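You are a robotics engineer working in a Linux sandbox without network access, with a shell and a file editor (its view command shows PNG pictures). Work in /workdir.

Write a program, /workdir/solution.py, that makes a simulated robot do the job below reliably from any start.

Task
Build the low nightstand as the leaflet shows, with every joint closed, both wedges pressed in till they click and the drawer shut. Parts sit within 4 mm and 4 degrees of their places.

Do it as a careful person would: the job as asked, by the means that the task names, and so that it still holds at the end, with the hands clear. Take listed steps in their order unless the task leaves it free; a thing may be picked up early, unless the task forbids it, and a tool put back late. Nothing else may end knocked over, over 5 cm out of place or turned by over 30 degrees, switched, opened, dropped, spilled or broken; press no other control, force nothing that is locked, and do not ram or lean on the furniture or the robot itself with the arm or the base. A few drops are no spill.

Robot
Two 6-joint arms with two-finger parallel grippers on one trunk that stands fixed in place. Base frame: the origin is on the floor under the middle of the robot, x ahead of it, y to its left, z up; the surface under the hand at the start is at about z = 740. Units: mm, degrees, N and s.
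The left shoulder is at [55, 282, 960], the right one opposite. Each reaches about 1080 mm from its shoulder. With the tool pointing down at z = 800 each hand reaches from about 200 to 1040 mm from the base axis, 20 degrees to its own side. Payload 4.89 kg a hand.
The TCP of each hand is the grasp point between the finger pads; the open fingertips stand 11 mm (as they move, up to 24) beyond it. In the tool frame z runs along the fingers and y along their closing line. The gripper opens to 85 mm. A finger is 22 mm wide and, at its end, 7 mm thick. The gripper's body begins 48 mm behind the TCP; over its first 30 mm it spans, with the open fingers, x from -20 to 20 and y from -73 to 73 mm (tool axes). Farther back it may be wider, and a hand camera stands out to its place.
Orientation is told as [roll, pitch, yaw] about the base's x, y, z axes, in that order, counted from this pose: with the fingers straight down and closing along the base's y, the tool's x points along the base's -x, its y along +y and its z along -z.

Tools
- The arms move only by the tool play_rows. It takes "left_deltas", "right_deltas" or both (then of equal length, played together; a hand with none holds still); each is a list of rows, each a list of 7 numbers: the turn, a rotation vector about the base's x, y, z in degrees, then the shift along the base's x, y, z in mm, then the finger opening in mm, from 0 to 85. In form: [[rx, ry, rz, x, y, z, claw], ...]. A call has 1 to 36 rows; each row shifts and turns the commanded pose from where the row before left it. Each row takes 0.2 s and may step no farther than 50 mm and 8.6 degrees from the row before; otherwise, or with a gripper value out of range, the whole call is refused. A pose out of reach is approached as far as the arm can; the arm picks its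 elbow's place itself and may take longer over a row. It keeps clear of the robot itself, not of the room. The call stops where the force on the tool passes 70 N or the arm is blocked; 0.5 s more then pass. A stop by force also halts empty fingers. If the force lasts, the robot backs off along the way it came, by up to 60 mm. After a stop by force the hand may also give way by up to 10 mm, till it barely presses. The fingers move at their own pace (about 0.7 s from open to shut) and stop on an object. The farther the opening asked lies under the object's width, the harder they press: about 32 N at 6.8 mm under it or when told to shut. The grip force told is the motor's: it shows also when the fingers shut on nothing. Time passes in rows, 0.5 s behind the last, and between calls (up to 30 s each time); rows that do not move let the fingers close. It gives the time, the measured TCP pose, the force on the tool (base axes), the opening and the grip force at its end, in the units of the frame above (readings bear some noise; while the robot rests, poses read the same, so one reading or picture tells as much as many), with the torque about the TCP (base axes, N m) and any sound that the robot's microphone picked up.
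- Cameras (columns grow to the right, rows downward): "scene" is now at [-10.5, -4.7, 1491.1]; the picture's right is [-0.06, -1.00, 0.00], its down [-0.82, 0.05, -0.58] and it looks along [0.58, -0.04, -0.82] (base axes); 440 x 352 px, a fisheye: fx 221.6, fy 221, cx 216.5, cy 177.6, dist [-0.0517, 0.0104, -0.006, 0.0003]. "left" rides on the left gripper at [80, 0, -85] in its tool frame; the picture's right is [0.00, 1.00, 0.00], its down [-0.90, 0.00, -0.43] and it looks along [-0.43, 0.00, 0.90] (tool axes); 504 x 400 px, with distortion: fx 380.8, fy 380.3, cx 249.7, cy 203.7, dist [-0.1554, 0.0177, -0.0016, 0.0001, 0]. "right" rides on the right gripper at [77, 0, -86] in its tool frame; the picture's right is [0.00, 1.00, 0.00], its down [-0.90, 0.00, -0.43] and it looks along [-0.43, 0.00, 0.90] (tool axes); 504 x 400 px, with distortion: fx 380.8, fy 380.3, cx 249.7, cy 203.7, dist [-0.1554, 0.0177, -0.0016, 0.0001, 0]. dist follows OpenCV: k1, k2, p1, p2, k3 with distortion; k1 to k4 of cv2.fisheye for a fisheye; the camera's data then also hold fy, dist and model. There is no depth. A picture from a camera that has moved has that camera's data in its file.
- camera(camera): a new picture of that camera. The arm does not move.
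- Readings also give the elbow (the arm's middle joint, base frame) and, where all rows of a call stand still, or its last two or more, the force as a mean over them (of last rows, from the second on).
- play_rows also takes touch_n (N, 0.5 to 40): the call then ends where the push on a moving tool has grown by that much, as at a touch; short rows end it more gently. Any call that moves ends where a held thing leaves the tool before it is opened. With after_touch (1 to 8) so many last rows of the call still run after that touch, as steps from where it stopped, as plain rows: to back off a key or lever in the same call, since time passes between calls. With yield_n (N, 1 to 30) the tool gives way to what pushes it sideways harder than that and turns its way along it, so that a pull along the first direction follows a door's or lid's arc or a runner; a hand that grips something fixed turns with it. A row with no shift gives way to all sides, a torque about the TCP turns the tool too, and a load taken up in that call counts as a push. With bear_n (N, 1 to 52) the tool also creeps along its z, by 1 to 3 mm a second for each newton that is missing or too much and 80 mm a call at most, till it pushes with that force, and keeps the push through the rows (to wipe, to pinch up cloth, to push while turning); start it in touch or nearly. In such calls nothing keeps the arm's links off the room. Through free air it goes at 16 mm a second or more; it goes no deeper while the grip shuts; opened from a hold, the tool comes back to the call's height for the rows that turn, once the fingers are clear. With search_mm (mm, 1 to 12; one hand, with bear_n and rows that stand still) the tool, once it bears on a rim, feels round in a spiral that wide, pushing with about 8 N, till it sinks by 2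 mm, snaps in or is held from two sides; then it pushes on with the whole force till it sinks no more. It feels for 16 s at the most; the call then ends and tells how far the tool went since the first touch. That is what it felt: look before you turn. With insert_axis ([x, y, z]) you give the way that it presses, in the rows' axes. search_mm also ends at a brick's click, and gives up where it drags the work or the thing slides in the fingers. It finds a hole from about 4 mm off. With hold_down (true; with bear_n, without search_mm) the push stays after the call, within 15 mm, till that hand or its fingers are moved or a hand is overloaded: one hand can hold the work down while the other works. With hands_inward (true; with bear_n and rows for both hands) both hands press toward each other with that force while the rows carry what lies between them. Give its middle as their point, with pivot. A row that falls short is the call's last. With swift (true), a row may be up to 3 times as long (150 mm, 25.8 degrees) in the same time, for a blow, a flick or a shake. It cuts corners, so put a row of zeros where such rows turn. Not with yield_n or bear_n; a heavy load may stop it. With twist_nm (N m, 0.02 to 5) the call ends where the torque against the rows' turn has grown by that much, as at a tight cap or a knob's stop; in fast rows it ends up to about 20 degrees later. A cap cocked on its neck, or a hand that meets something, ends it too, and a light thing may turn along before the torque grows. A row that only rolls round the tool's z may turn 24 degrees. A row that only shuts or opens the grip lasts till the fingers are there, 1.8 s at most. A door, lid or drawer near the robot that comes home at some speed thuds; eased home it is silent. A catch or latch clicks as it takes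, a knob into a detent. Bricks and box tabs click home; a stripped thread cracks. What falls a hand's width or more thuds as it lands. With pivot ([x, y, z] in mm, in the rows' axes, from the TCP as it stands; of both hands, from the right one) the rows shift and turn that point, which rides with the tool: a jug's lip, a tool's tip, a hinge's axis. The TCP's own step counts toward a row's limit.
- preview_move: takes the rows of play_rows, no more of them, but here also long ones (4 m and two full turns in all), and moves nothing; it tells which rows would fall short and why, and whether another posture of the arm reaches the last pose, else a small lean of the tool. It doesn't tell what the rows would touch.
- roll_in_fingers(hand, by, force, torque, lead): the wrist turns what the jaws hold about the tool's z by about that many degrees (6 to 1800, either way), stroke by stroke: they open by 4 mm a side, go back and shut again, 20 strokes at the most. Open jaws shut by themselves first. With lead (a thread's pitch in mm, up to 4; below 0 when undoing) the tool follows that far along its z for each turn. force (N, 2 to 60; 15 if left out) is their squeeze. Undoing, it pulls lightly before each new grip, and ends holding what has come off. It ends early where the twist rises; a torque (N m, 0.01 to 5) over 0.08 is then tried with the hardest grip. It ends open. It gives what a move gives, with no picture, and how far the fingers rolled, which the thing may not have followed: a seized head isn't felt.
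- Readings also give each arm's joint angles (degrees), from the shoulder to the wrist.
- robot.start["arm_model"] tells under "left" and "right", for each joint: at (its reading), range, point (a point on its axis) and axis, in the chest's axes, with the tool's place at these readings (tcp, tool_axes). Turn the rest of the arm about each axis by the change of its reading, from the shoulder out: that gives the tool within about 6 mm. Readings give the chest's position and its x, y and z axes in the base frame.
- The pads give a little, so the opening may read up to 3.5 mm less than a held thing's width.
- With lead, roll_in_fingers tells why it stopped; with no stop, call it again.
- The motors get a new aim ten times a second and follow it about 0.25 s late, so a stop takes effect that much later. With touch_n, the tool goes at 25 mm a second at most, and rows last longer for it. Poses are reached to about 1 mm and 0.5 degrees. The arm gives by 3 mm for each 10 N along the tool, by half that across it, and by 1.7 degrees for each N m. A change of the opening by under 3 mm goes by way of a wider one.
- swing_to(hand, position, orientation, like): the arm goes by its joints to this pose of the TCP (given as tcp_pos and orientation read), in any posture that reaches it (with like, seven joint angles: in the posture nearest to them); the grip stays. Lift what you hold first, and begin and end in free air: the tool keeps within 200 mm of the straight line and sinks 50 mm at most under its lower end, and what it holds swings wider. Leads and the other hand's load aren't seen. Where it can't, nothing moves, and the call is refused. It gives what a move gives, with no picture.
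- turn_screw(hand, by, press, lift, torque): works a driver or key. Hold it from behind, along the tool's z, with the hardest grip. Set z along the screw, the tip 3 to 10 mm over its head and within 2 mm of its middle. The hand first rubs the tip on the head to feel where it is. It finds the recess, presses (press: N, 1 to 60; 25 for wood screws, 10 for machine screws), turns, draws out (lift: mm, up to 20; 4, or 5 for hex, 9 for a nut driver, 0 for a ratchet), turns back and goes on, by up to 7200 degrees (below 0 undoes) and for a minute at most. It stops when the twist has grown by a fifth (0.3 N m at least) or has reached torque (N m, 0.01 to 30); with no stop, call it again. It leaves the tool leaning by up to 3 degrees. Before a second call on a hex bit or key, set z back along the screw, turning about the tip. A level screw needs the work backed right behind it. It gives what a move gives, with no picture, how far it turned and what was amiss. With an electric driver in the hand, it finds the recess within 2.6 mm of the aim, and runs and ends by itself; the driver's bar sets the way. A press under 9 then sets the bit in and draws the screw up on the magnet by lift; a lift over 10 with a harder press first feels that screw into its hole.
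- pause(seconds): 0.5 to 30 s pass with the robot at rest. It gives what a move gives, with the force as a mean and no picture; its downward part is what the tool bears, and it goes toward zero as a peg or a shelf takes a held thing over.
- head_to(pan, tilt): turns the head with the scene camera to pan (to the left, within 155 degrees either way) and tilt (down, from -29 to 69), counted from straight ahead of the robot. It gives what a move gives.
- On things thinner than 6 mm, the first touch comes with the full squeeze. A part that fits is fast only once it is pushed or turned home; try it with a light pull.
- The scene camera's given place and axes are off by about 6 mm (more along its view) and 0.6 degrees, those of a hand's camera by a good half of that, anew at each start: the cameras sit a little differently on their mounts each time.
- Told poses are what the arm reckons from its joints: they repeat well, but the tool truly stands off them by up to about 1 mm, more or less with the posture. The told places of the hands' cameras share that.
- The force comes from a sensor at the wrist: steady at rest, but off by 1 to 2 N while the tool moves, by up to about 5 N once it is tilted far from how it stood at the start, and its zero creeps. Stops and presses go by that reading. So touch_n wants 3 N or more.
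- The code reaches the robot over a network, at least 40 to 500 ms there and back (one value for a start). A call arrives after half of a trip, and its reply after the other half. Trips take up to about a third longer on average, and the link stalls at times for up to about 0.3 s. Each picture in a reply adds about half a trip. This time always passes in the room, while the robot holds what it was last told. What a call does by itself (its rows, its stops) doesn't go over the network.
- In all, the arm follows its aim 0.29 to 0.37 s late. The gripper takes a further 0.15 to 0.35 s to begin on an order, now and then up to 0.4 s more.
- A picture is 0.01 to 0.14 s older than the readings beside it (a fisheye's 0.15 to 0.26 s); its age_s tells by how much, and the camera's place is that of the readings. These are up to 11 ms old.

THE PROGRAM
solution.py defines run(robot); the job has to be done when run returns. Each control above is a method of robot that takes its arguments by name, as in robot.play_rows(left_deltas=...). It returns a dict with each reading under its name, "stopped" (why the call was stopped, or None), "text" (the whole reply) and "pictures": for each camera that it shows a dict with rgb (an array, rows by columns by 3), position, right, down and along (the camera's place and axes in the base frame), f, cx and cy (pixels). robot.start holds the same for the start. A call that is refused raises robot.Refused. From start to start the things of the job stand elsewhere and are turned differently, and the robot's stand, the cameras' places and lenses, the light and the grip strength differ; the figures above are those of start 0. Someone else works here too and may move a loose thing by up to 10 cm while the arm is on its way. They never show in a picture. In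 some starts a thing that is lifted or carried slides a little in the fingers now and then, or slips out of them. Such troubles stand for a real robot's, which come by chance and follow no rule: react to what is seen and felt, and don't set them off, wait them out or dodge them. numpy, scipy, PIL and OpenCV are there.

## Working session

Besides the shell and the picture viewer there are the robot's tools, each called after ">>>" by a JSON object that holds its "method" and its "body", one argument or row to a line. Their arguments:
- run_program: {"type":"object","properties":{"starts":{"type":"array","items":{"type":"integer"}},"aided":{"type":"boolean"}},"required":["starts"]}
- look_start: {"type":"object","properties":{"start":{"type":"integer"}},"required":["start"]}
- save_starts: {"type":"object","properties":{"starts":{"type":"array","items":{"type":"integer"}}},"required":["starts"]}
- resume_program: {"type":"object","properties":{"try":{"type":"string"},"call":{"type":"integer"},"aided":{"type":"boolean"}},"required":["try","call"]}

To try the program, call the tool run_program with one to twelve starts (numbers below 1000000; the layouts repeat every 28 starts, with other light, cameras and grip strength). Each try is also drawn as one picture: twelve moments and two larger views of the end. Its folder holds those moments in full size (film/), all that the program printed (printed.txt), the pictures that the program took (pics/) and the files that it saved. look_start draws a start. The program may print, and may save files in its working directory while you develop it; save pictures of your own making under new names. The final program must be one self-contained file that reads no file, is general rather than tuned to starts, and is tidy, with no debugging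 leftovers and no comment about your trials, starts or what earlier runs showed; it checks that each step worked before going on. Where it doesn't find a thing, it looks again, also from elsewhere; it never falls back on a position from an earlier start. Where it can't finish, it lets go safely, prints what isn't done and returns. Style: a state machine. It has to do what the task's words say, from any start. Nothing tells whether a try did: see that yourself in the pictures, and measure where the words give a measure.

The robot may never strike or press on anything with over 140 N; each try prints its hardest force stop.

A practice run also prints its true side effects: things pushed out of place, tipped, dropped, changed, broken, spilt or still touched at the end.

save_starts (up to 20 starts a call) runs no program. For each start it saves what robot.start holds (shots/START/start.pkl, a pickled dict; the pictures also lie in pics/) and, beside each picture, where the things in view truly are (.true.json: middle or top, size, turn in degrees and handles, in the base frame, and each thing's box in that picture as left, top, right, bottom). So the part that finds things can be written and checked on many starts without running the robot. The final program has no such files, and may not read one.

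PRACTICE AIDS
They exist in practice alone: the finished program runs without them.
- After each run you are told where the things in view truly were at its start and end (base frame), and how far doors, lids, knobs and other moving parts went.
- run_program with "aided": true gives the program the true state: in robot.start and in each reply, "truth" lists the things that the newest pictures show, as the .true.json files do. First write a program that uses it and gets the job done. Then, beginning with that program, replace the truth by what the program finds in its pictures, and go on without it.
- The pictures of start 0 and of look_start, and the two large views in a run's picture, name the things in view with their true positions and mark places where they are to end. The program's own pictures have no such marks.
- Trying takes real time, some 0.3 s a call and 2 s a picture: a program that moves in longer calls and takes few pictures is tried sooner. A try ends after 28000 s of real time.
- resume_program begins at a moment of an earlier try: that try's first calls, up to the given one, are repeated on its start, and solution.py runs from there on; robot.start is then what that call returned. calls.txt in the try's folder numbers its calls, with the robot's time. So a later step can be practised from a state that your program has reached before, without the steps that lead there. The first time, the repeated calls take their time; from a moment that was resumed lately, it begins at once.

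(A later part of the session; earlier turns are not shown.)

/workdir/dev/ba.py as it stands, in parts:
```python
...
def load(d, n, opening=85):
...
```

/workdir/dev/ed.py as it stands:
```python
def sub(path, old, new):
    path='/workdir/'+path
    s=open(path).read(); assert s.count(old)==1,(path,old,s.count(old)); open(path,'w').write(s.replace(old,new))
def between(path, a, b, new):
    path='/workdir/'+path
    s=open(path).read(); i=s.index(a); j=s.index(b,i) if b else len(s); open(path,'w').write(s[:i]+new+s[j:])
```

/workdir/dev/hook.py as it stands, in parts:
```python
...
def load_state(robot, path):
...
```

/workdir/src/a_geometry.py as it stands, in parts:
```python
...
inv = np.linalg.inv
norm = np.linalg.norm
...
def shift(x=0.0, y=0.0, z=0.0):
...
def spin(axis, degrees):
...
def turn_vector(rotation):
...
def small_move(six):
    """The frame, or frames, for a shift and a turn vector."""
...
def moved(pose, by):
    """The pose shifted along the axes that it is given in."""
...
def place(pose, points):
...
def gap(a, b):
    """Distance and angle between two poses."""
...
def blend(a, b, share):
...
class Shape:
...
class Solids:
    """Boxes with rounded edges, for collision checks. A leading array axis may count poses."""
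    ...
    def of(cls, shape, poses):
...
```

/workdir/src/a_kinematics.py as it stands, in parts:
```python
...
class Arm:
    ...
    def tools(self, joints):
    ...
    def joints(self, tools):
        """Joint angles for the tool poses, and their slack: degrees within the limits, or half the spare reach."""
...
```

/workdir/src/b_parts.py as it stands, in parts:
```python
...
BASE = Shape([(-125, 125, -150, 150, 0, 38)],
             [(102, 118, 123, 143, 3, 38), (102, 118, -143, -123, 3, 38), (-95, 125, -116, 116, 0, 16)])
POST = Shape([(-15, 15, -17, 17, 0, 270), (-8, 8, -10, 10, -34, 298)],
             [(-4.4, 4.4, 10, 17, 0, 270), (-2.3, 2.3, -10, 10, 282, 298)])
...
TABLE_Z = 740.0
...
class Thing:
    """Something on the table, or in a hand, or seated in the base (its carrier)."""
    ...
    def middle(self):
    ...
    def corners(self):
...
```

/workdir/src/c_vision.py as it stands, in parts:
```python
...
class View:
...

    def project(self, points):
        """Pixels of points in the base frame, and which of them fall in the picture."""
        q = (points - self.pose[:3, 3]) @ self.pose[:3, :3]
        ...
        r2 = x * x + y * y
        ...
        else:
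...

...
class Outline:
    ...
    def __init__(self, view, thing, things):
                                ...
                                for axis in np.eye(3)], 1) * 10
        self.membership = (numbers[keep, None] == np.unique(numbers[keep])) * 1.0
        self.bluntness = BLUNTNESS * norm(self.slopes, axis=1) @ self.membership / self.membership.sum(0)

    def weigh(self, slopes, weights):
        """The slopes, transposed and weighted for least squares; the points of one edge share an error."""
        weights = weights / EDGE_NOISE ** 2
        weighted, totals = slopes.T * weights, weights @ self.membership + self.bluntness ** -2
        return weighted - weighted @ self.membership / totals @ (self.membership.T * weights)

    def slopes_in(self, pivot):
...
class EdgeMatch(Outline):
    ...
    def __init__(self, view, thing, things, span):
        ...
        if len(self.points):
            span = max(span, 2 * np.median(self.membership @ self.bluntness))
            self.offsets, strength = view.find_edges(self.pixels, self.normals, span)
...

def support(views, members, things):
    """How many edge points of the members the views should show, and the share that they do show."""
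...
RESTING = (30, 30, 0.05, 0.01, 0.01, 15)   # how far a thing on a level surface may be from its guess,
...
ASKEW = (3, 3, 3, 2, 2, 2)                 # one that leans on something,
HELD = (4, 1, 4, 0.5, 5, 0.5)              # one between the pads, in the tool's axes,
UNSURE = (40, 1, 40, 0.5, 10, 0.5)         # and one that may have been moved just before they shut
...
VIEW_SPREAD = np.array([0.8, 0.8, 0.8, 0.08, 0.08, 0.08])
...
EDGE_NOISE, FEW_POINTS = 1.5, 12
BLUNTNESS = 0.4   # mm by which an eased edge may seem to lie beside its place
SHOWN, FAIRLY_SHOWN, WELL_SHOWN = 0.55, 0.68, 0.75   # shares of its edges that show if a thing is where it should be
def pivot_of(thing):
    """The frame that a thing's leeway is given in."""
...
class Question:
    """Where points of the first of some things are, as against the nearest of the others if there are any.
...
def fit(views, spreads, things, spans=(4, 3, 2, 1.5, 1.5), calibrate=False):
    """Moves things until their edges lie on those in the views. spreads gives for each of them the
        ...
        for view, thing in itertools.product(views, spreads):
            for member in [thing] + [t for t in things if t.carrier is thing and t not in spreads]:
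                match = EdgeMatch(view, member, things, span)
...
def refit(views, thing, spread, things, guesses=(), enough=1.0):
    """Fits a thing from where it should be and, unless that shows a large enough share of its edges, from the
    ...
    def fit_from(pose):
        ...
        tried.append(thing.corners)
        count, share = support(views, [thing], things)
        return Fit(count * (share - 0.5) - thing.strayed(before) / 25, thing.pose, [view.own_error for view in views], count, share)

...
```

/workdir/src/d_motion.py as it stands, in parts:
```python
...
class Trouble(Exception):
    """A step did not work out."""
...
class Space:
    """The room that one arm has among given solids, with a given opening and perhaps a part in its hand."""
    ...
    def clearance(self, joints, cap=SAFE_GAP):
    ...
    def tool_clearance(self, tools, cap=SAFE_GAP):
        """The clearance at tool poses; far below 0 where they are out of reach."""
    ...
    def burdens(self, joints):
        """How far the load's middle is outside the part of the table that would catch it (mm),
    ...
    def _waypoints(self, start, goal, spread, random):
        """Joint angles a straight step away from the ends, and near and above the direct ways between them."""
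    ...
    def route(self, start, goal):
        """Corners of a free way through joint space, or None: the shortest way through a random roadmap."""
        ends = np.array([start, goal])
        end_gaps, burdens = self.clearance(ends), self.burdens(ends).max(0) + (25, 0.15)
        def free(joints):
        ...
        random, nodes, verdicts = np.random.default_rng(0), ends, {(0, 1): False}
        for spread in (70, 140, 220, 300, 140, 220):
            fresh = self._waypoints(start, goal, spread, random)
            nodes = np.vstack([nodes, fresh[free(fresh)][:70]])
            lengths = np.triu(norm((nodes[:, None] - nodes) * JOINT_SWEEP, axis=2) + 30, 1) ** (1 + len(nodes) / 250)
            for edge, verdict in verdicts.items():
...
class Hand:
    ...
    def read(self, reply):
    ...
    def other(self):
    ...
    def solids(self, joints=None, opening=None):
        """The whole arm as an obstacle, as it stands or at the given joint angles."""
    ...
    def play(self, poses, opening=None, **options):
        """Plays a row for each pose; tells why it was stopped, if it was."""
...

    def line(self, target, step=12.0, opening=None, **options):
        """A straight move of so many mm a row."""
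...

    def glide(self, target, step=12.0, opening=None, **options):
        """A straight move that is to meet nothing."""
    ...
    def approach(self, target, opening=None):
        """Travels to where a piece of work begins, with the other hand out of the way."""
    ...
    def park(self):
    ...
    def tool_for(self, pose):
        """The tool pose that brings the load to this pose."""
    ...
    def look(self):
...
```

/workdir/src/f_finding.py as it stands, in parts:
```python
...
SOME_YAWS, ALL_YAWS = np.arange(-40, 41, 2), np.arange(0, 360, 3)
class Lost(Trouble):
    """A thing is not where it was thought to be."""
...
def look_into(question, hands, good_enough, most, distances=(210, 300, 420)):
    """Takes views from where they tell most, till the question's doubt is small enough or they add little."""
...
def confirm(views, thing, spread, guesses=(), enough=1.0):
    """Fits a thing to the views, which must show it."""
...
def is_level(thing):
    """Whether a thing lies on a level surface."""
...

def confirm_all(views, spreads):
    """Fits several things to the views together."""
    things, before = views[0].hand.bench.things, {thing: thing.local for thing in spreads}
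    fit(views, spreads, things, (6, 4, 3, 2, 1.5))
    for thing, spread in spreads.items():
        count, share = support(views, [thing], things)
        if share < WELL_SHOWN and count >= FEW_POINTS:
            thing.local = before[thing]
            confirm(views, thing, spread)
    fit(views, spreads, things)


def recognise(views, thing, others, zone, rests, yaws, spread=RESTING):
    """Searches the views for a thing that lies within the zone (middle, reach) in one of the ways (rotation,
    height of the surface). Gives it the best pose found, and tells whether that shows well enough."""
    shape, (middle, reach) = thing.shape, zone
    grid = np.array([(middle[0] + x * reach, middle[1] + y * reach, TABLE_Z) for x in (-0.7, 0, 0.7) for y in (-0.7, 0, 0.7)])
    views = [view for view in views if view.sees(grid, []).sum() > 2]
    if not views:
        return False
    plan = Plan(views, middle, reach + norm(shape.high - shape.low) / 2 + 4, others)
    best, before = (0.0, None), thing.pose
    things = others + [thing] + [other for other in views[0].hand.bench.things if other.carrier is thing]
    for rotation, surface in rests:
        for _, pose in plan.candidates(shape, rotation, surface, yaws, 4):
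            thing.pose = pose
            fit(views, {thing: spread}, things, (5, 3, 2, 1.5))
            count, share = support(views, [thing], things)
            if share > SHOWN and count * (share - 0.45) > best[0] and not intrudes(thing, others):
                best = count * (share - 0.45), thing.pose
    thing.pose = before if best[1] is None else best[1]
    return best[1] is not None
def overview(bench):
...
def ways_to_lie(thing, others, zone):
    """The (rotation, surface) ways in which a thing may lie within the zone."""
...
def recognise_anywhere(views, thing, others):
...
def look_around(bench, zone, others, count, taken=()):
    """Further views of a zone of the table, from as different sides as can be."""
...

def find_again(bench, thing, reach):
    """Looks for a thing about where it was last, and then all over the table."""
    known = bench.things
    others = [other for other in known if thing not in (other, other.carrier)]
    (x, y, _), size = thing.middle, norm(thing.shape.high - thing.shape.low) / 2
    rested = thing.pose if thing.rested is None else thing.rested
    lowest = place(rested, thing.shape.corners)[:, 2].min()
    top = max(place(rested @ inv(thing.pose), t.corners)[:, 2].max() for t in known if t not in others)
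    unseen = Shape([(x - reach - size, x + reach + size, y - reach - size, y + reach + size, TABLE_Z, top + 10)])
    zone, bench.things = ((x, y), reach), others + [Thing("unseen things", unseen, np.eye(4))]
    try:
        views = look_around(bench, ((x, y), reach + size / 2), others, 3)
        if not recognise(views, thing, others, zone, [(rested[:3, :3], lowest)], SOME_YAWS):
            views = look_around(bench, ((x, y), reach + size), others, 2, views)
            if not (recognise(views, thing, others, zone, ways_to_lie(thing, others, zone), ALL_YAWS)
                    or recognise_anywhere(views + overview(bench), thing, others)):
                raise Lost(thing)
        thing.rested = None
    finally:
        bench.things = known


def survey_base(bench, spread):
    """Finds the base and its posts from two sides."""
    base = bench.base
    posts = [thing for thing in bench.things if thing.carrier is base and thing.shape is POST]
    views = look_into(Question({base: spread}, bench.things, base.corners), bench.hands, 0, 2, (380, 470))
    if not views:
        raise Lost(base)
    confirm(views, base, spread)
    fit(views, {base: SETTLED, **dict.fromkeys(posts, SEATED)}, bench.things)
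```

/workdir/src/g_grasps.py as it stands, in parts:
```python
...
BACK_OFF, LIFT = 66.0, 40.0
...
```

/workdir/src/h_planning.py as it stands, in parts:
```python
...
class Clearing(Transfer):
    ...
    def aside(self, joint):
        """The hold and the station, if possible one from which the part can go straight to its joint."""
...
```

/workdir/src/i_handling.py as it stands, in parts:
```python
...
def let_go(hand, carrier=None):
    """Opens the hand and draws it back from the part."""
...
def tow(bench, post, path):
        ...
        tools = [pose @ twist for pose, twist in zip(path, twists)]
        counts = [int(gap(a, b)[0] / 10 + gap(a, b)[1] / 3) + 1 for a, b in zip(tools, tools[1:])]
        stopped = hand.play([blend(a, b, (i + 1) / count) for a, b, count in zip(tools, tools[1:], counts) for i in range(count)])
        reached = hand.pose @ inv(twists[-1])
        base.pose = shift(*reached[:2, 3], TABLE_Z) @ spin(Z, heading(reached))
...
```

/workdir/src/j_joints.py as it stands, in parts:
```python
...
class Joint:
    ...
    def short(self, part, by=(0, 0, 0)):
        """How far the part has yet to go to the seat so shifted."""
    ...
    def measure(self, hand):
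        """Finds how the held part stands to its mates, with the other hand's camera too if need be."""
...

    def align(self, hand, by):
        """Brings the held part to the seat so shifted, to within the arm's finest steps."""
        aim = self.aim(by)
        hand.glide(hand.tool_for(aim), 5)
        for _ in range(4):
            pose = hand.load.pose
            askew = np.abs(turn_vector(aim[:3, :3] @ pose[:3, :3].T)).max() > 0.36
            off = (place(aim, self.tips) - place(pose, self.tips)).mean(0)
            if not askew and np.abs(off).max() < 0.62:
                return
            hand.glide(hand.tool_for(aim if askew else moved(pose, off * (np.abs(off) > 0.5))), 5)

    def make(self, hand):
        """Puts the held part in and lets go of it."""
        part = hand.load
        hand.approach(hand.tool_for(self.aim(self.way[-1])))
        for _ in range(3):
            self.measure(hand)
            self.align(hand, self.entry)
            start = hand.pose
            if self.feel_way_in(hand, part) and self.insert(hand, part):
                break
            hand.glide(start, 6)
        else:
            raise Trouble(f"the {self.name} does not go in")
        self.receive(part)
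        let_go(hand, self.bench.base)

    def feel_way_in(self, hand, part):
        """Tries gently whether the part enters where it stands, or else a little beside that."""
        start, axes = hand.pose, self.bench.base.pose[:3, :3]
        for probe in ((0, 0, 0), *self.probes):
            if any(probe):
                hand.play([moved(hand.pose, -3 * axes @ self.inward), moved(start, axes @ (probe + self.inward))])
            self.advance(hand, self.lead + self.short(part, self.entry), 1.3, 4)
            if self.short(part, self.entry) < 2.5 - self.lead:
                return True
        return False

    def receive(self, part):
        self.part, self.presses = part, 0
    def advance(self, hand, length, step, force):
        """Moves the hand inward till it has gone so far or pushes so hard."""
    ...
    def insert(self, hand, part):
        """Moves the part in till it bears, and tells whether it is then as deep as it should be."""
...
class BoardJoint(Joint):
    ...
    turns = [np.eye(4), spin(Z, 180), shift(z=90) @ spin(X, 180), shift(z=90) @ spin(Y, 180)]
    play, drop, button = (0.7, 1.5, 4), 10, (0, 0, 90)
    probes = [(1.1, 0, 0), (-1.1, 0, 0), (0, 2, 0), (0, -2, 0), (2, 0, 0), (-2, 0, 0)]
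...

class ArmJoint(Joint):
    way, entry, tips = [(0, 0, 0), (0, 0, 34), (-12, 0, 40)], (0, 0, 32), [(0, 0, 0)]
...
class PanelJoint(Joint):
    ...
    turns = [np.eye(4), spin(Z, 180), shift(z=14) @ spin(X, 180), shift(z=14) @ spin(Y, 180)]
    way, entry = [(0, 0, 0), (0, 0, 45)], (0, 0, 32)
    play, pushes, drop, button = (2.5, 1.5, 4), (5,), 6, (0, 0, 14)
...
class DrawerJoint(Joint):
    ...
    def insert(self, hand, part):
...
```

View /tmp/a.png

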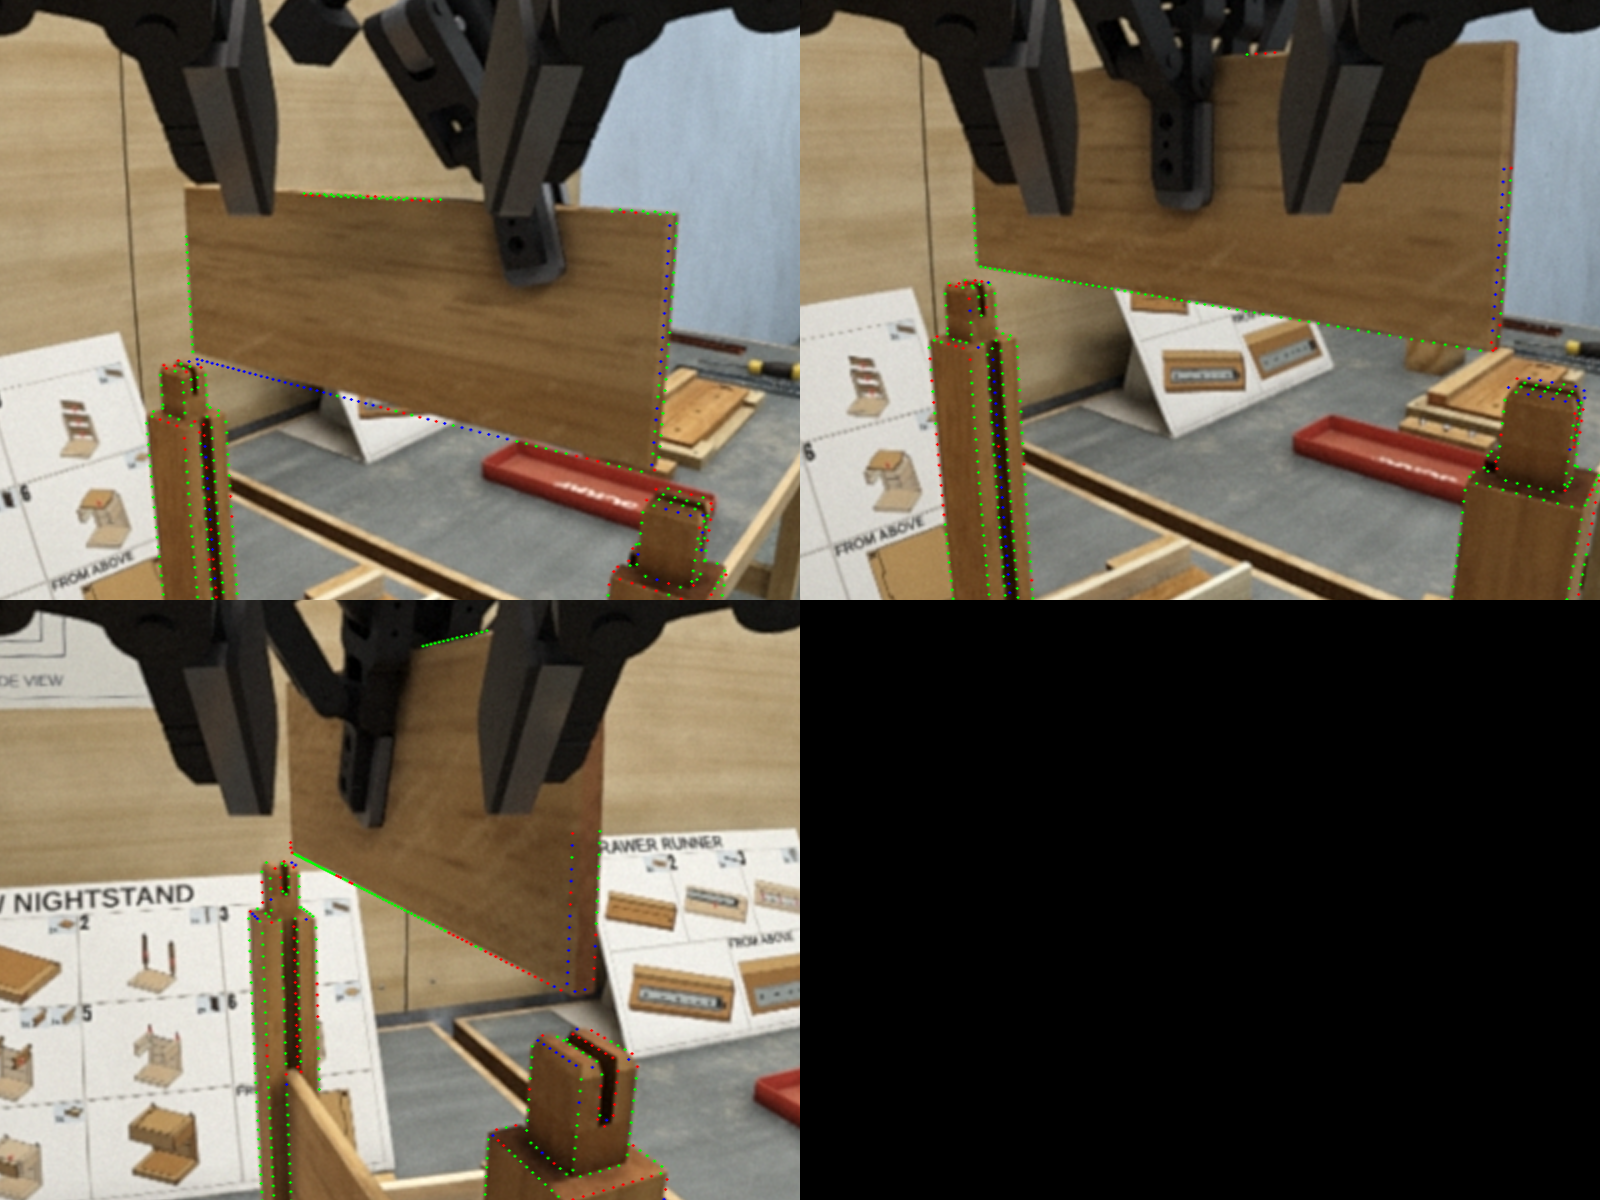

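```bash
cd /workdir; python - <<'E'
import sys; sys.path.insert(0, 'dev')
from ed import *
sub('src/c_vision.py', """        self.membership = (numbers[keep, None] == np.unique(numbers[keep])) * 1.0
        self.bluntness = BLUNTNESS * norm(self.slopes, axis=1) @ self.membership / self.membership.sum(0)
""", """        self.bluntness = BLUNTNESS * norm(self.slopes, axis=1)
        self.shared = (numbers[keep, None] == np.unique(numbers[keep])) * self.bluntness[:, None]
""")
sub('src/c_vision.py', """        weighted, totals = slopes.T * weights, weights @ self.membership + self.bluntness ** -2
        return weighted - weighted @ self.membership / totals @ (self.membership.T * weights)
""", """        weighted = slopes.T * weights
        return weighted - weighted @ self.shared / (weights @ self.shared ** 2 + 1) @ (self.shared.T * weights)
""")
sub('src/c_vision.py', "np.median(self.membership @ self.bluntness)", "np.median(self.bluntness)")
sub('src/c_vision.py', """    def project(self, points):""", """    def settled(self):
        \"\"\"The view with its place taken as nearly certain.\"\"\"
        view = copy.copy(self)
        view.told = self.pose @ inv(small_move(self.hand.mount_error))
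        view.own_error, view.spread = np.zeros(6), VIEW_SPREAD / 2
        return view

    def project(self, points):""")
between('src/f_finding.py', "def confirm_all", "def recognise", '''def confirm_all(views, spreads):
    """Fits several things to the views together; those that then show poorly are sought one by one.
    A part that is built in may show poorly if the base and all that it carries show well enough."""
    bench, before = views[0].hand.bench, {thing: thing.local for thing in spreads}
    fit(views, spreads, bench.things, (6, 4, 3, 2, 1.5))
    for _ in range(2):
        doubtful = [thing for thing in spreads if not shows(views, [thing], bench.things, WELL_SHOWN)]
        if not doubtful:
            return
        for thing in doubtful:
            refit([view.settled() for view in views], thing, spreads[thing], bench.things, [thing.pose @ inv(thing.local) @ before[thing]])
        fit(views, spreads, bench.things, (3, 2, 1.5, 1.5))
    for thing in doubtful:
        if not shows(views, [thing], bench.things):
            thing.local = before[thing]
            if thing.carrier is not bench.base or not shows(views, whole(bench.base, bench.things), bench.things):
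                raise Lost(thing)


def shows(views, members, things, least=SHOWN):
    """Whether the views show so large a share of the members' edges, or else cannot tell."""
    count, share = support(views, members, things)
    return share >= least or count < FEW_POINTS


def whole(thing, things):
    """A thing and what it carries."""
    return [thing] + [other for other in things if other.carrier is thing]


''')
E
python /tmp/s.py | sed 's/, / /g; s/np.float64//g; s/[()]//g' 
```

```text
1 218 lowest [[-0.8 -2.6] [1.4 -2.6]] [[0.97 0.69 0.74 0.75] [0.92 0.77 0.88 0.81] [0.0 0.75 0.86 0.75]] [[-0.9 0.9 -1.7] [0.9 0.4 -1.3] [-0.5 0.6 -0.8]] 
1 264 middle [[0.1 -1.6] [-0.4 -1.6]] [[0.96 0.74 0.83] [0.0 0.82 0.87] [0.95 0.77 0.84]] [[0.4 -0.5 -1.6] [-0.4 -0.5 -0.0]] 
1 307 top ba [[-2.1 0.9] [0.4 0.9]] [[0.96 0.78 0.78 0.8] [0.0 0.77 0.81 0.78] [0.98 0.74 0.77 0.76]] [[-0.0 -0.1 -1.3] [-0.2 0.0 -0.1] [-0.5 -0.5 -0.6]] 
2 209 lowest [[1.3 0.4] [1.4 0.4]] [[0.96 0.7 0.78] [0.95 0.86 0.9] [0.0 0.78 0.89]] [[-0.5 -0.0 -0.8] [-0.4 0.8 0.6]] 
4 213 lowest [[0.2 -1.2] [2.2 -1.2]] [[0.9 0.73 0.77] [0.98 0.85 0.83] [0.0 0.83 0.87]] [[0.2 0.6 -0.9] [-0.1 0.9 1.3]] 
4 266 middle [[0.9 -1.9] [0.8 -1.9]] [[1.0 0.7 0.82] [0.0 0.84 0.84] [0.0 0.82 0.87]] [[0.3 -0.0 -0.9] [-0.5 0.2 0.8]] 
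4 310 middle [[-0.5 2.0] [0.2 2.0]] [[0.98 0.74 0.75] [0.0 0.79 0.83] [0.0 0.77 0.87]] [[-0.3 0.0 -0.6] [0.9 0.1 0.2]] 
4 352 top ba [[-0.7 1.1] [-0.2 1.1]] [[1.0 0.75 0.71 0.71] [0.0 0.79 0.79 0.81] [0.0 0.82 0.82 0.83]] [[0.3 0.3 -0.5] [0.0 0.4 0.5] [0.3 0.1 -0.1]] 
5 178 lowest [[2.2 -1.7] [2.0 -1.7]] [[0.96 0.6] [0.94 0.75] [0.0 0.76]] [[1.4 0.4 -2.7]] 
5 184 lowest [[4.2 -0.8] [3.4 -0.8]] [[0.95 0.63 0.77 0.79] [0.91 0.74 0.84 0.75] [0.0 0.73 0.81 0.8]] [[1.3 -0.0 -2.0] [0.4 0.5 -2.2] [1.2 0.1 -1.8]] 
5 233 middle [[-0.6 4.3] [3.4 4.3]] [[0.95 0.78 0.91] [0.0 0.73 0.83] [0.0 0.72 0.81]] [[0.8 -0.4 -0.9] [0.5 0.1 -1.3]] 
5 282 middle [[2.5 0.1] [2.6 0.1]] [[0.94 0.74 0.84] [0.0 0.7 0.81] [0.79 0.75 0.79]] [[1.3 -0.3 -0.4] [0.5 -0.2 -1.1]] 
5 326 top ba [[-0.1 3.3] [2.9 3.2]] [[0.96 0.76 0.86 0.77] [0.0 0.74 0.79 0.8] [0.0 0.72 0.76 0.79]] [[1.3 0.1 -1.1] [0.3 0.2 -1.4] [1.2 0.4 -1.8]] 
5 349 top ba [[4.7 -2.5] [7.2 -2.5]] [[0.99 0.8 0.85] [0.0 0.71 0.79] [0.72 0.8 0.75]] [[1.6 -0.8 -0.9] [1.2 -0.5 -1.9]] 
6 195 lowest [[3.3 -0.5] [1.5 -0.5]] [[0.97 0.74 0.87] [0.9 0.81 0.84] [0.0 0.8 0.88]] [[0.5 -0.8 -1.7] [-0.7 -0.2 -1.9]] 
6 240 middle [[0.2 -1.1] [0.6 -1.1]] [[0.99 0.76 0.89] [0.0 0.83 0.87] [0.96 0.82 0.9]] [[0.4 -0.5 -1.4] [-0.4 -0.2 -1.8]] 
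6 280 top ba [[1.2 -1.8] [-0.8 -1.9]] [[0.99 0.75 0.88] [0.0 0.83 0.84] [0.95 0.83 0.85]] [[0.9 -0.6 -0.9] [-0.1 -0.1 -1.4]] 
7 216 lowest [[0.7 -4.0] [-0.5 -4.1]] [[0.95 0.69 0.65] [0.94 0.81 0.77] [0.0 0.82 0.81]] [[0.2 1.2 -1.9] [0.7 0.6 1.0]] 
```

```bash
cd /workdir; python - <<'E'
import sys; sys.path.insert(0, 'dev')
from ed import *
between('src/j_joints.py', "    def align(self, hand, by):", "    def receive(self, part):", '''    def align(self, hand, by):
        """Brings the held part to the seat so shifted, to within the arm's finest steps; tells whether the way was free."""
        aim = self.aim(by)
        if hand.line(hand.tool_for(aim), 5, touch_n=8):
            return False
        for _ in range(4):
            pose = hand.load.pose
            askew = np.abs(turn_vector(aim[:3, :3] @ pose[:3, :3].T)).max() > 0.36
            off = (place(aim, self.tips) - place(pose, self.tips)).mean(0)
            if not askew and np.abs(off).max() < 0.62:
                break
            hand.glide(hand.tool_for(aim if askew else moved(pose, off * (np.abs(off) > 0.5))), 5)
        return True

    def make(self, hand):
        """Puts the held part in and lets go of it."""
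        part = hand.load
        hand.approach(hand.tool_for(self.aim(self.way[-1])))
        outset = hand.pose
        for _ in range(3):
            self.measure(hand)
            if self.enter(hand, part) and self.insert(hand, part):
                self.receive(part)
                let_go(hand, self.bench.base)
                return
            hand.glide(moved(hand.pose, min(self.short(part, self.entry), 0) * self.bench.base.pose[:3, :3] @ self.inward), 6)
            hand.glide(outset, 6)
        raise Trouble(f"the {self.name} does not go in")

    def enter(self, hand, part):
        """Tries gently whether the part enters where it should, or else a little beside that."""
        if not self.align(hand, self.entry):
            return False
        start, axes = hand.pose, self.bench.base.pose[:3, :3]
        for probe in ((0, 0, 0), *self.probes):
            if any(probe):
                hand.play([moved(hand.pose, -3 * axes @ self.inward), moved(start, axes @ (probe + self.inward))])
            self.advance(hand, self.lead + self.short(part, self.entry), 1.3, 4)
            if self.short(part, self.entry) < 2.5 - self.lead:
                return True
        return False

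''')
between('src/j_joints.py', "    play, drop, button = (0.7, 1.5, 4)", "class ArmJoint", '''    play, pushes, drop, button = (1.2, 1.2, 4), (8, 12), 10, (0, 0, 90)
    threading = [(2.5, 45, 3), (2.5, 32, 3), (-2.5, 32, 3), (-2.5, 26, 0), (0, 24, 0), (0, 7, 0)]

    def __init__(self, bench, name, seat, mates):
        super().__init__(bench, name, seat, mates)
        self.depth = mates[0].seat[2, 3] + POST.solids[0, 2, 1] - seat[2, 3]
        self.way, self.entry = [(0, 0, 4), (0, 0, self.depth / 2), (0, 0, self.depth + 38)], (0, 0, self.depth + 32)

    def leaning(self, lean, dip, aside=0, rise=0, tilt=0):
        """The board as it leans on one rim of the grooves and dips into them, or so far aside and above that and tilted."""
        side = np.sign(lean)
        return (self.aim((0, aside, self.depth - 1 + rise)) @ spin(X, tilt)
                @ shift(x=4.4 * side) @ spin(Y, lean) @ shift(-4 * side, 0, -dip))

    def enter(self, hand, part):
        """Leans the board, so that its lower edge is a wedge that the grooves centre, and stands it up in them.
        It gets there between the posts' tenons with one end ahead of the other, nudging that post aside."""
        hand.other.park()
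        space, dip = Space(hand.arm, self.bench.solids([part]), part.clamped), 5.6

        def threaded(lean):
            return [hand.tool_for(self.leaning(lean, dip, *stage)) for stage in self.threading + [(0, -4, 0)]]

        lean = max((40, -40, 30, -30, 15, -15), key=lambda lean: abs(lean) / 2 + space.tool_clearance(threaded(lean), 8).min() * 4)
        first, *others, last = threaded(lean)
        turning = [hand.tool_for(self.leaning(share * lean, dip, *self.threading[0])) for share in np.linspace(0.1, 1, 10)]
        if hand.follow(turning, 15, touch_n=8) or hand.follow(others, 4, touch_n=8):
            return False
        hand.line(last, 1.3, touch_n=4)
        high = (part.pose - self.leaning(lean, dip))[2, 3]
        if high > 3:
            return False
        rising = [self.leaning(share * lean, np.interp(share * abs(lean), (0, 12, 40), (12, 5, dip)), 0, high)
                  @ shift(x=np.sign(lean) * np.interp(share, (0, 0.25, 0.8, 1), (0, 2.5, 2.5, 0)))
                  for share in np.linspace(0.95, 0.001, 20)]
        return not hand.follow([hand.tool_for(pose) for pose in rising], 8, touch_n=14)


''')
between('src/d_motion.py', "    def line(self, target", "    def glide(", '''    def follow(self, corners, step=12.0, opening=None, **options):
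        """Straight moves from corner to corner, of so many mm a row."""
        poses = []
        for a, b in zip([self.pose, *corners], corners):
            distance, angle = gap(a, b)
            count = max(1, int(np.ceil(max(distance / step, angle / min(8, step / 3)))))
            poses += [blend(a, b, (i + 1) / count) for i in range(count)]
        return self.play(poses, opening, **options)

    def line(self, target, step=12.0, opening=None, **options):
        return self.follow([target], step, opening, **options)

''')
sub('src/i_handling.py', """        counts = [int(gap(a, b)[0] / 10 + gap(a, b)[1] / 3) + 1 for a, b in zip(tools, tools[1:])]
        stopped = hand.play([blend(a, b, (i + 1) / count) for a, b, count in zip(tools, tools[1:], counts) for i in range(count)])
""", """        stopped = hand.follow(tools[1:], 7)
""")
sub('src/j_joints.py', """    way, entry = [(0, 0, 0), (0, 0, 45)], (0, 0, 32)""", """    way, entry = [(0, 0, 0), (0, 0, 45)], (0, 0, 32)""")
E
grep -n "no free way" runs/032_start*/log.txt | cut -c1-120; awk '$2==83{p=1} $1==92{p=0} p' runs/032_start2/log.txt | grep -v "view errors" | sed 's/, / /g' | cut -c1-150 | head -5
```

```text
runs/032_start1/log.txt:149:!! TROUBLE 102 SET_DOWN the right hand has no free way
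runs/032_start2/log.txt:421:!! TROUBLE 256 HAND_OVER the left hand has no free way
runs/032_start4/log.txt:152:!! TROUBLE 98 SET_DOWN the right hand has no free way
runs/032_start5/log.txt:134:!! TROUBLE 86 SET_DOWN the right hand has no free way
runs/032_start6/log.txt:136:!! TROUBLE 87 SET_DOWN the right hand has no free way
## 83 SET_DOWN left post t=195
84 t=202.8  Lx19 d=[-254.6 616.9 258.7] c=85 -> [499.0 380.0 1130.9] [0.0 -0.1 -0.2] F[0.0 0.3 -0.1] M[-0.04 0.0 -0.02] w=85.1 g=0.0 
85 t=208.0  Rx22 d=[-24.6 183.8 38.6] c=0 -> [873.3 -195.0 850.9] [0.5 -30.0 -70.7] F[1.2 0.2 -1.9] M[0.0 0.18 -0.04] w=33.8 g=19.7 
86 t=208.0 camera{'camera': 'right'} 
   FIT post 1 n=116 share=0.96 moved [-3.6  0.   5.3  0.2 -0.  -0.2] mine-true [1.7 -6.3 0.5] tilt 90
```

```bash
cd /workdir; sed -n 140,158p runs/032_start1/log.txt | grep -v "view errors" | sed 's/, / /g' | cut -c1-170; cat > /tmp/s4.py <<'E'
exec(open('/workdir/dev/env.py').read())
for run, n in (('032_start1', 102), ('032_start4', 98), ('032_start5', 86)):
    f = sorted(glob.glob(f'/workdir/runs/{run}/state_*SET_DOWN.pkl'), key=lambda f: abs(int(f.split('state_')[1][:4]) - n + 0.6))[0]
    B = load_state(None, f); hand = B.part.carrier; b = B.bench
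    o = hand.other; o.pose = o.home; o.joints = o.arm.joints(o.pose[None])[0][0]
    target = hand.tool_for(moved(B.step.station, LIFT * Z)); sp = hand.space()
    goal, slack = hand.arm.joints(target[None]); start = hand.arm.joints(hand.pose[None])[0]
    ends = np.vstack([start, goal]); print(f[-24:], ends.round(), slack, sp.clearance(ends), sp.burdens(ends))
    steps = np.linspace(start[0], goal[0], 12); print(sp.clearance(steps).round(), sp.burdens(steps).T.round(2)); print(hand.pose[:3, 3], target[:3, 3])
    t0 = time.time(); r = sp.route(start[0], goal[0]); print(r, time.time() - t0)
E
python /tmp/s4.py
```

```text
99 t=244.8 camera{'camera': 'right'} 
   FIT post 1 n=113 share=0.98 moved [0.2 0.3 0.2 0.1 0.  0.2] mine-true [-1.7 -1.2 0.4] tilt 90
100 t=250.9  Lx20 d=[265.2 -633.1 -258.8] c=85 -> [763.5 -254.4 871.7] [0.0 -52.4 -43.6] F[-0.1 1.2 -0.3] M[-0.19 -0.04 -0.08] w=85.2 g=0.0 
101 t=250.9 camera{'camera': 'left'} 
   doubt 6.55 -> 0.24 with 1 views 0.2s
   FIT post 2 n=431 share=0.82 moved [-2.4  0.2  1.2  0.2 -0.   0.1] mine-true [0.9 -0.5 -0.1] tilt 90
   STEP SET_DOWN hand 1 w 34.0 cover 0.50 [-18.   0. 143.] [ 0.86 -0.   -0.5 ] station [ 913. -185.  793.] None 2.7s
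## 101 SET_DOWN left post t=251
102 t=259.6  Lx20 d=[-264.8 633.8 258.0] c=85 -> [499.8 379.9 1129.7] [-0.2 -0.1 0.0] F[0.9 0.6 -0.7] M[-0.09 0.15 0.01] w=85.2 g=0.0 
!! TROUBLE 102 SET_DOWN the right hand has no free way
## 102 FIND left post t=260
   STEP SET_DOWN hand 1 w 34.0 cover 0.50 [-18.   0. 143.] [ 0.86 -0.   -0.5 ] station [ 899. -184.  793.] None 3.0s
## 102 SET_DOWN left post t=260
103 t=272.1  Rx21 d=[-12.5 222.5 38.2] c=0 -> [895.1 -173.7 850.9] [0.3 -30.1 -70.5] F[-0.2 -0.8 -2.5] M[0.08 0.02 0.03] w=34.0 g=40.1 
104 t=272.1 camera{'camera': 'right'} 
   FIT post 1 n=115 share=0.96 moved [ 0.2  0.1  0.3  0.  -0.1  0. ] mine-true [0.2 -1.2 -0.1] tilt 90
105 t=274.9  Rx4 d=[-0.7 0.1 -27.9] c=0 -> [893.8 -174.3 822.9] [0.4 -30.0 -71.0] F[-0.6 -0.5 -2.4] M[0.05 -0.05 0.06] w=34.0 g=39.6 
106 t=276.9 {'touch_n': 4} Rx7 d=[0.4 0.6 -19.6] c=0 -> [894.2 -173.5 811.3] [0.2 -30.5 -70.9] F[-1.6 -1.0 0.7] M[0.34 -0.04 0.11] w=34.0 g=40.0 ["stopped in row 7 (right
107 t=278.4  Rx1 d=[0.0 0.0 0.0] c=60 -> [894.2 -173.5 811.3] [0.2 -30.5 -70.9] F[-0.7 -0.6 -0.4] M[0.03 -0.06 0.07] w=60.4 g=0.0 
/state_0101_SET_DOWN.pkl [[ -9.  51.  80. 161.  85.  -8.]
 [  5.  51.  73. 154.  86.  -7.]] [49.39] [22. 22.] [[0.   0.45]
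 [0.   0.45]]
[ 22.  22.  22.  22.  22.  21.   1. -19. -14.   7.  22.  22.] [[0.   0.   0.   0.   0.   0.   0.   0.   0.   0.   0.   0.  ]
 [0.45 0.45 0.45 0.45 0.45 0.45 0.45 0.45 0.45 0.45 0.45 0.45]]
[ 906.8  -397.78  813.28] [ 903.06 -188.41  851.4 ]
None 4.505766868591309
/state_0097_SET_DOWN.pkl [[ -8.  55.  72. 156.  86.  -8.]
 [  4.  48.  78. 156.  85.  -8.]] [51.83] [21.83 22.  ] [[0.   0.45]
 [0.   0.45]]
[ 22.  22.  22.  22.  22.  14.  -6. -21. -13.   0.  18.  22.] [[0.   0.   0.   0.   0.   0.   0.   0.   0.   0.   0.   0.  ]
 [0.45 0.45 0.45 0.45 0.45 0.45 0.45 0.45 0.45 0.45 0.45 0.45]]
[ 940.77 -390.31  812.66] [ 884.86 -203.66  850.88]
None 4.750315427780151
/state_0085_SET_DOWN.pkl [[ -7.  49.  84. 163.  88.  -3.]
 [  6.  47.  81. 158.  86.  -7.]] [53.41] [22. 22.] [[0.   0.45]
 [0.   0.45]]
[ 22.  22.  22.  22.  22.   6. -13. -15.  -2.  13.  22.  22.] [[0.   0.   0.   0.   0.   0.   0.   0.   0.   0.   0.   0.  ]
 [0.45 0.45 0.45 0.45 0.45 0.45 0.45 0.45 0.45 0.45 0.45 0.45]]
[ 885.37 -385.31  812.26] [ 865.91 -188.69  851.01]
None 3.923696756362915
```

```bash
cd /workdir; cat >> /tmp/s4.py <<'E'
    for spread in (70, 140, 220, 300):
        fresh = sp._waypoints(start[0], goal[0], spread, np.random.default_rng(0)); c = sp.clearance(fresh); bu = sp.burdens(fresh)
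        print(spread, len(fresh), (c >= 20).sum(), ((c >= 20) & (bu[:, 0] <= 25)).sum(), ((c >= 20) & (bu[:, 0] <= 25) & (bu[:, 1] <= .6)).sum())
    print([(t.name, t.middle.round()) for t in b.things if t.shape in (POST, BASE)], B.part.corners.min(0), B.part.corners.max(0))
    st = sp.arm.tools(steps[7:8])[0]; print([(t.name, round(float(Space(hand.arm, Solids.of(t.shape, t.pose), hand.width, hand.load).clearance(steps[7:8])[0]))) for t in b.things + b.furniture if t is not B.part])
    break
E
python /tmp/s4.py | tail -6
```

```text
70 574 371 371 371
140 572 374 372 372
220 538 403 391 391
300 505 378 347 347
[('base', array([ 963., -100.,  759.])), ('post', array([1074., -232.,  911.])), ('post', array([ 918., -397.,  795.]))] [ 751.8  -415.53  779.64] [1083.97 -379.46  810.08]
[('base', 22), ('wedge block', 22), ('left side arm', 22), ('right side arm', 22), ('post', -19), ('top panel', 22), ('drawer', 22), ('back board', 22), ('back board', 22), ('back board', 22), ('wedge', 22), ('wedge', 22), ('rack', 22), ('table', 22), ('backdrop', 22)]
```

```bash
cd /workdir; python - <<'E'
import sys; sys.path.insert(0, 'dev')
from ed import *
sub('src/d_motion.py', "        for spread in (70, 140, 220, 300, 140, 220):\n", "        for spread, toll, power in ((70, 30, 1.3), (140, 2000, 1), (220, 30, 1.9), (300, 2000, 1), (140, 30, 2.5), (220, 30, 3)):\n")
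sub('src/d_motion.py', "axis=2) + 30, 1) ** (1 + len(nodes) / 250)", "axis=2) + toll, 1) ** power")
sub('src/d_motion.py', '''or None: the shortest way through a random roadmap."""''', '''or None: the shortest way through a random roadmap.
        As that grows, ways of few long stretches and of many short ones are favoured by turns."""''')
E
sed -i '/for spread in (70/,$d' /tmp/s4.py; python /tmp/s4.py | grep -A4 "^\[\[ *-[0-9]*\.[0-9]"
```

```text
[[ -9.04  50.76  80.02 160.61  85.02  -8.27]
 [  3.83  31.41  90.29 151.9   88.17  -2.78]
 [  5.31  50.61  73.39 154.    85.58  -7.26]] 1.1352431774139404
/state_0097_SET_DOWN.pkl [[ -8.  55.  72. 156.  86.  -8.]
 [  4.  48.  78. 156.  85.  -8.]] [51.83] [21.83 22.  ] [[0.   0.45]
--
[[ -7.96  54.61  71.93 156.28  85.88  -7.51]
 [  1.28  22.02 100.23 152.11  86.34  -6.35]
 [  4.33  48.17  78.26 156.21  85.4   -7.8 ]] 1.2987675666809082
/state_0085_SET_DOWN.pkl [[ -7.  49.  84. 163.  88.  -3.]
 [  6.  47.  81. 158.  86.  -7.]] [53.41] [22. 22.] [[0.   0.45]
--
[[ -7.4   48.85  84.21 163.02  88.4   -2.95]
 [  0.83  15.78  95.76 141.12  84.03 -10.22]
 [  5.63  46.59  81.43 157.91  85.95  -6.83]] 2.781787395477295
```

```bash
cd /workdir; python - <<'E'
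import sys; sys.path.insert(0, 'dev')
from ed import *
sub('src/f_finding.py', '''

def whole(thing, things):
    """A thing and what it carries."""
    return [thing] + [other for other in things if other.carrier is thing]
''', '')
sub('src/c_vision.py', '''def support(views, members, things):''', '''def whole(thing, things):
    """A thing and what it carries."""
    return [thing] + [other for other in things if other.carrier is thing]


def support(views, members, things):''')
sub('src/c_vision.py', "        count, share = support(views, [thing], things)\n        return Fit", "        count, share = support(views, whole(thing, things), things)\n        return Fit")
sub('src/c_vision.py', "for member in [thing] + [t for t in things if t.carrier is thing and t not in spreads]:", "for member in [t for t in whole(thing, things) if t is thing or t not in spreads]:")
sub('src/f_finding.py', "    things = others + [thing] + [other for other in views[0].hand.bench.things if other.carrier is thing]\n", "    members = whole(thing, views[0].hand.bench.things)\n")
sub('src/f_finding.py', """            fit(views, {thing: spread}, things, (5, 3, 2, 1.5))
            count, share = support(views, [thing], things)
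""", """            fit(views, {thing: spread}, others + members, (5, 3, 2, 1.5))
            count, share = support(views, members, others + members)
""")
between('src/f_finding.py', "def find_again", "def survey_base", '''def find_again(bench, thing, reach):
    """Looks for a thing about where it was last, and then all over the table."""
    known, members = bench.things, whole(thing, bench.things)
    others = [other for other in known if other not in members]
    (x, y, _), size = thing.middle, norm(thing.shape.high - thing.shape.low) / 2
    zone, before = ((x, y), reach), thing.pose
    rested = thing.pose = before if thing.rested is None else thing.rested
    lowest, top = thing.corners[:, 2].min(), max(member.corners[:, 2].max() for member in members)
    unseen = Shape([(x - reach - size, x + reach + size, y - reach - size, y + reach + size, TABLE_Z, top + 10)])
    try:
        bench.things = others + [Thing("unseen things", unseen, np.eye(4))]
        views = look_around(bench, ((x, y), reach + size / 2), others, 3)
        bench.things = known
        count, share = refit(views, thing, RESTING if is_level(thing) else ASKEW, known) if views else (0, 0)
        if not (count > 3 * FEW_POINTS and share > WELL_SHOWN
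                or recognise(views, thing, others, zone, [(rested[:3, :3], lowest)], SOME_YAWS)):
            bench.things = others + [Thing("unseen things", unseen, np.eye(4))]
            views = look_around(bench, ((x, y), reach + size), others, 2, views)
            bench.things = known
            if not (recognise(views, thing, others, zone, ways_to_lie(thing, others, zone), ALL_YAWS)
                    or recognise_anywhere(views + overview(bench), thing, others)):
                thing.pose = before
                raise Lost(thing)
        thing.rested = None
    finally:
        bench.things = known


def find_in_hand(hand):
    """Looks for a part that may have swung round between the pads."""
    part, pivot = hand.load, pivot_of(hand.load)
    question = Question({part: UNSURE}, hand.bench.things, pivot[None, :3, 3])
    views = look_into(question, [hand.other], 0, 2, (450, 600)) + [hand.look()]
    confirm(views, part, HELD, [pivot @ spin(Y, angle) @ inv(pivot) @ part.pose for angle in range(10, 360, 10)])


''')
E
grep -n "def rests" -B3 -A32 src/a_geometry.py; grep -n "class Tapered" -A22 src/a_geometry.py
```

```text
152-        return np.array(edges)
153-
154-    @functools.cached_property
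155:    def rests(self):
156-        """The ways to lie on a level surface: (rotation, degrees of tilt that it takes to topple)."""
157-        rests = []
158-        for plane in np.unique(ConvexHull(self.corners).equations.round(5), axis=0):
159-            rotation = Rotation.align_vectors([-Z], [plane[:3]])[0].as_matrix()
160-            corners = (self.corners - self.centroid) @ rotation.T
161-            height = -corners[:, 2].min()
162-            foot = ConvexHull(corners[corners[:, 2] < 0.1 - height, :2])
163-            steadiness = np.degrees(np.arctan2(-foot.equations[:, 2].max(), height))
164-            if steadiness > 4:
165-                rests.append((rotation, steadiness))
166-        return sorted(rests, key=lambda rest: -rest[1])
167-
168-    def lying(self, rotation, spot):
169-        """The pose, so turned, that has its centroid over the spot and its lowest point at the spot's height."""
170-        pose = frame(rotation, spot - rotation @ self.centroid)
171-        pose[2, 3] = spot[2] - (self.corners @ rotation[2]).min()
172-        return pose
173-
174-    def edge_points(self, spacing, margin=1.0):
175-        """Points along all edges, with the edges' directions and numbers."""
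176-        points, directions, numbers = [], [], []
177-        for start, end in self.edges:
178-            length = norm(end - start)
179-            if length > 2 * margin + 1:
180-                count = max(1, round((length - 2 * margin) / spacing))
181-                along = margin + (np.arange(count) + 0.5) * (length - 2 * margin) / count
182-                points.append(start + np.outer(along / length, end - start))
183-                directions.append(np.tile((end - start) / length, (count, 1)))
184-                numbers += [len(points)] * count
185-        return np.concatenate(points), np.concatenate(directions), np.array(numbers)
186-
187-    def distance(self, points):
205:class Tapered(Shape):
206-    """An upright plate that gets thinner along x from its top down to its foot."""
207-
208-    def __init__(self, top, foot, width, height):
209-        super().__init__([(-across / 2, across / 2, -width / 2, width / 2, z, z + height / 3)
210-                          for across, z in np.linspace((foot, 0), (top, height), 3, False)])
211-        rings = np.array([[(x * across / 2, y * width / 2, z) for x, y in ((-1, -1), (1, -1), (1, 1), (-1, 1))]
212-                          for across, z in ((foot, 0), (top, height))])
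213-        self.edges = np.vstack([rings.swapaxes(0, 1), *np.stack([rings, np.roll(rings, 1, 1)], 2)])
214-
215-
216-def mirrored(boxes):
217-    return [(x0, x1, -y1, -y0, z0, z1) for x0, x1, y0, y1, z0, z1 in boxes]
218-
219-
220-class Solids:
221-    """Boxes with rounded edges, for collision checks. A leading array axis may count poses."""
222-
223-    def __init__(self, centres, axes, halves, radii):
224-        count = centres.shape[:-1]
225-        self.centres, self.axes = centres, np.broadcast_to(axes, count + (3, 3))
226-        self.halves, self.radii = np.broadcast_to(halves, count + (3,)), np.broadcast_to(radii, count)
227-
```

```bash
cd /workdir; grep -l "slipped\|left the tool\|thud" runs/*/log.txt runs/*/printed.txt 2>/dev/null; grep -h "slipped\|left the tool\|thud\|leaves" runs/0[1-3]*/log.txt | cut -c1-60,150-330 | head -20; for d in runs/0[23]*; do echo -n "$(basename $d | sed s/_start/:/):$(tail -1 $d/calls.txt | cut -d' ' -f1) "; done; head -8 src/a_geometry.py; grep -n "^import\|^from" src/a_geometry.py | tr '\n' ' '
```

```text
runs/011_start0/log.txt
runs/016_start0/log.txt
runs/024_start0/log.txt
runs/016_start0/printed.txt
runs/024_start0/printed.txt
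63 t=104.8  Rx7 d=[-29.4, 11.1, 0.0] c=0 -> [917.6, -295.3, in row 5 (right hand): the held thing left the tool; the commanded pose is now the measured one']
81 t=207.2  Lx26 d=[203.0, 121.9, -16.1] c=0 -> [1014.5, -39e left forearm leant on something, up to 34 N', 'hardest press of base, trunk or arm so far: 33 N', 'stopped in row 21 (left hand): the held thing left the tool; the commanded pose 
!! TROUBLE the post slipped out of the left hand
!! TROUBLE the post slipped out of the right hand
020:0:110 021:0:71 022:0:63 023:1:26 023:10:26 023:11:26 023:12:26 023:2:26 023:3:26 023:4:26 023:5:26 023:6:26 023:7:26 023:8:26 023:9:26 024:0:89 025:0:147 025:1:141 025:2:129 025:3:249 026:3:121 027:3:127 028:0:236 028:1:256 028:2:290 028:3:253 029:0:236 030:0:494 031:0:535 032:1:545 032:2:268 032:4:596 032:5:477 032:6:522 032:7:273 import collections
import copy
import enum
import functools
import itertools
import re

import cv2
1:import collections 2:import copy 3:import enum 4:import functools 5:import itertools 6:import re 8:import cv2 9:import numpy as np 10:from scipy.optimize import least_squares 11:from scipy.sparse.csgraph import dijkstra 12:from scipy.spatial import ConvexHull 13:from scipy.spatial.transform import Rotation 
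```

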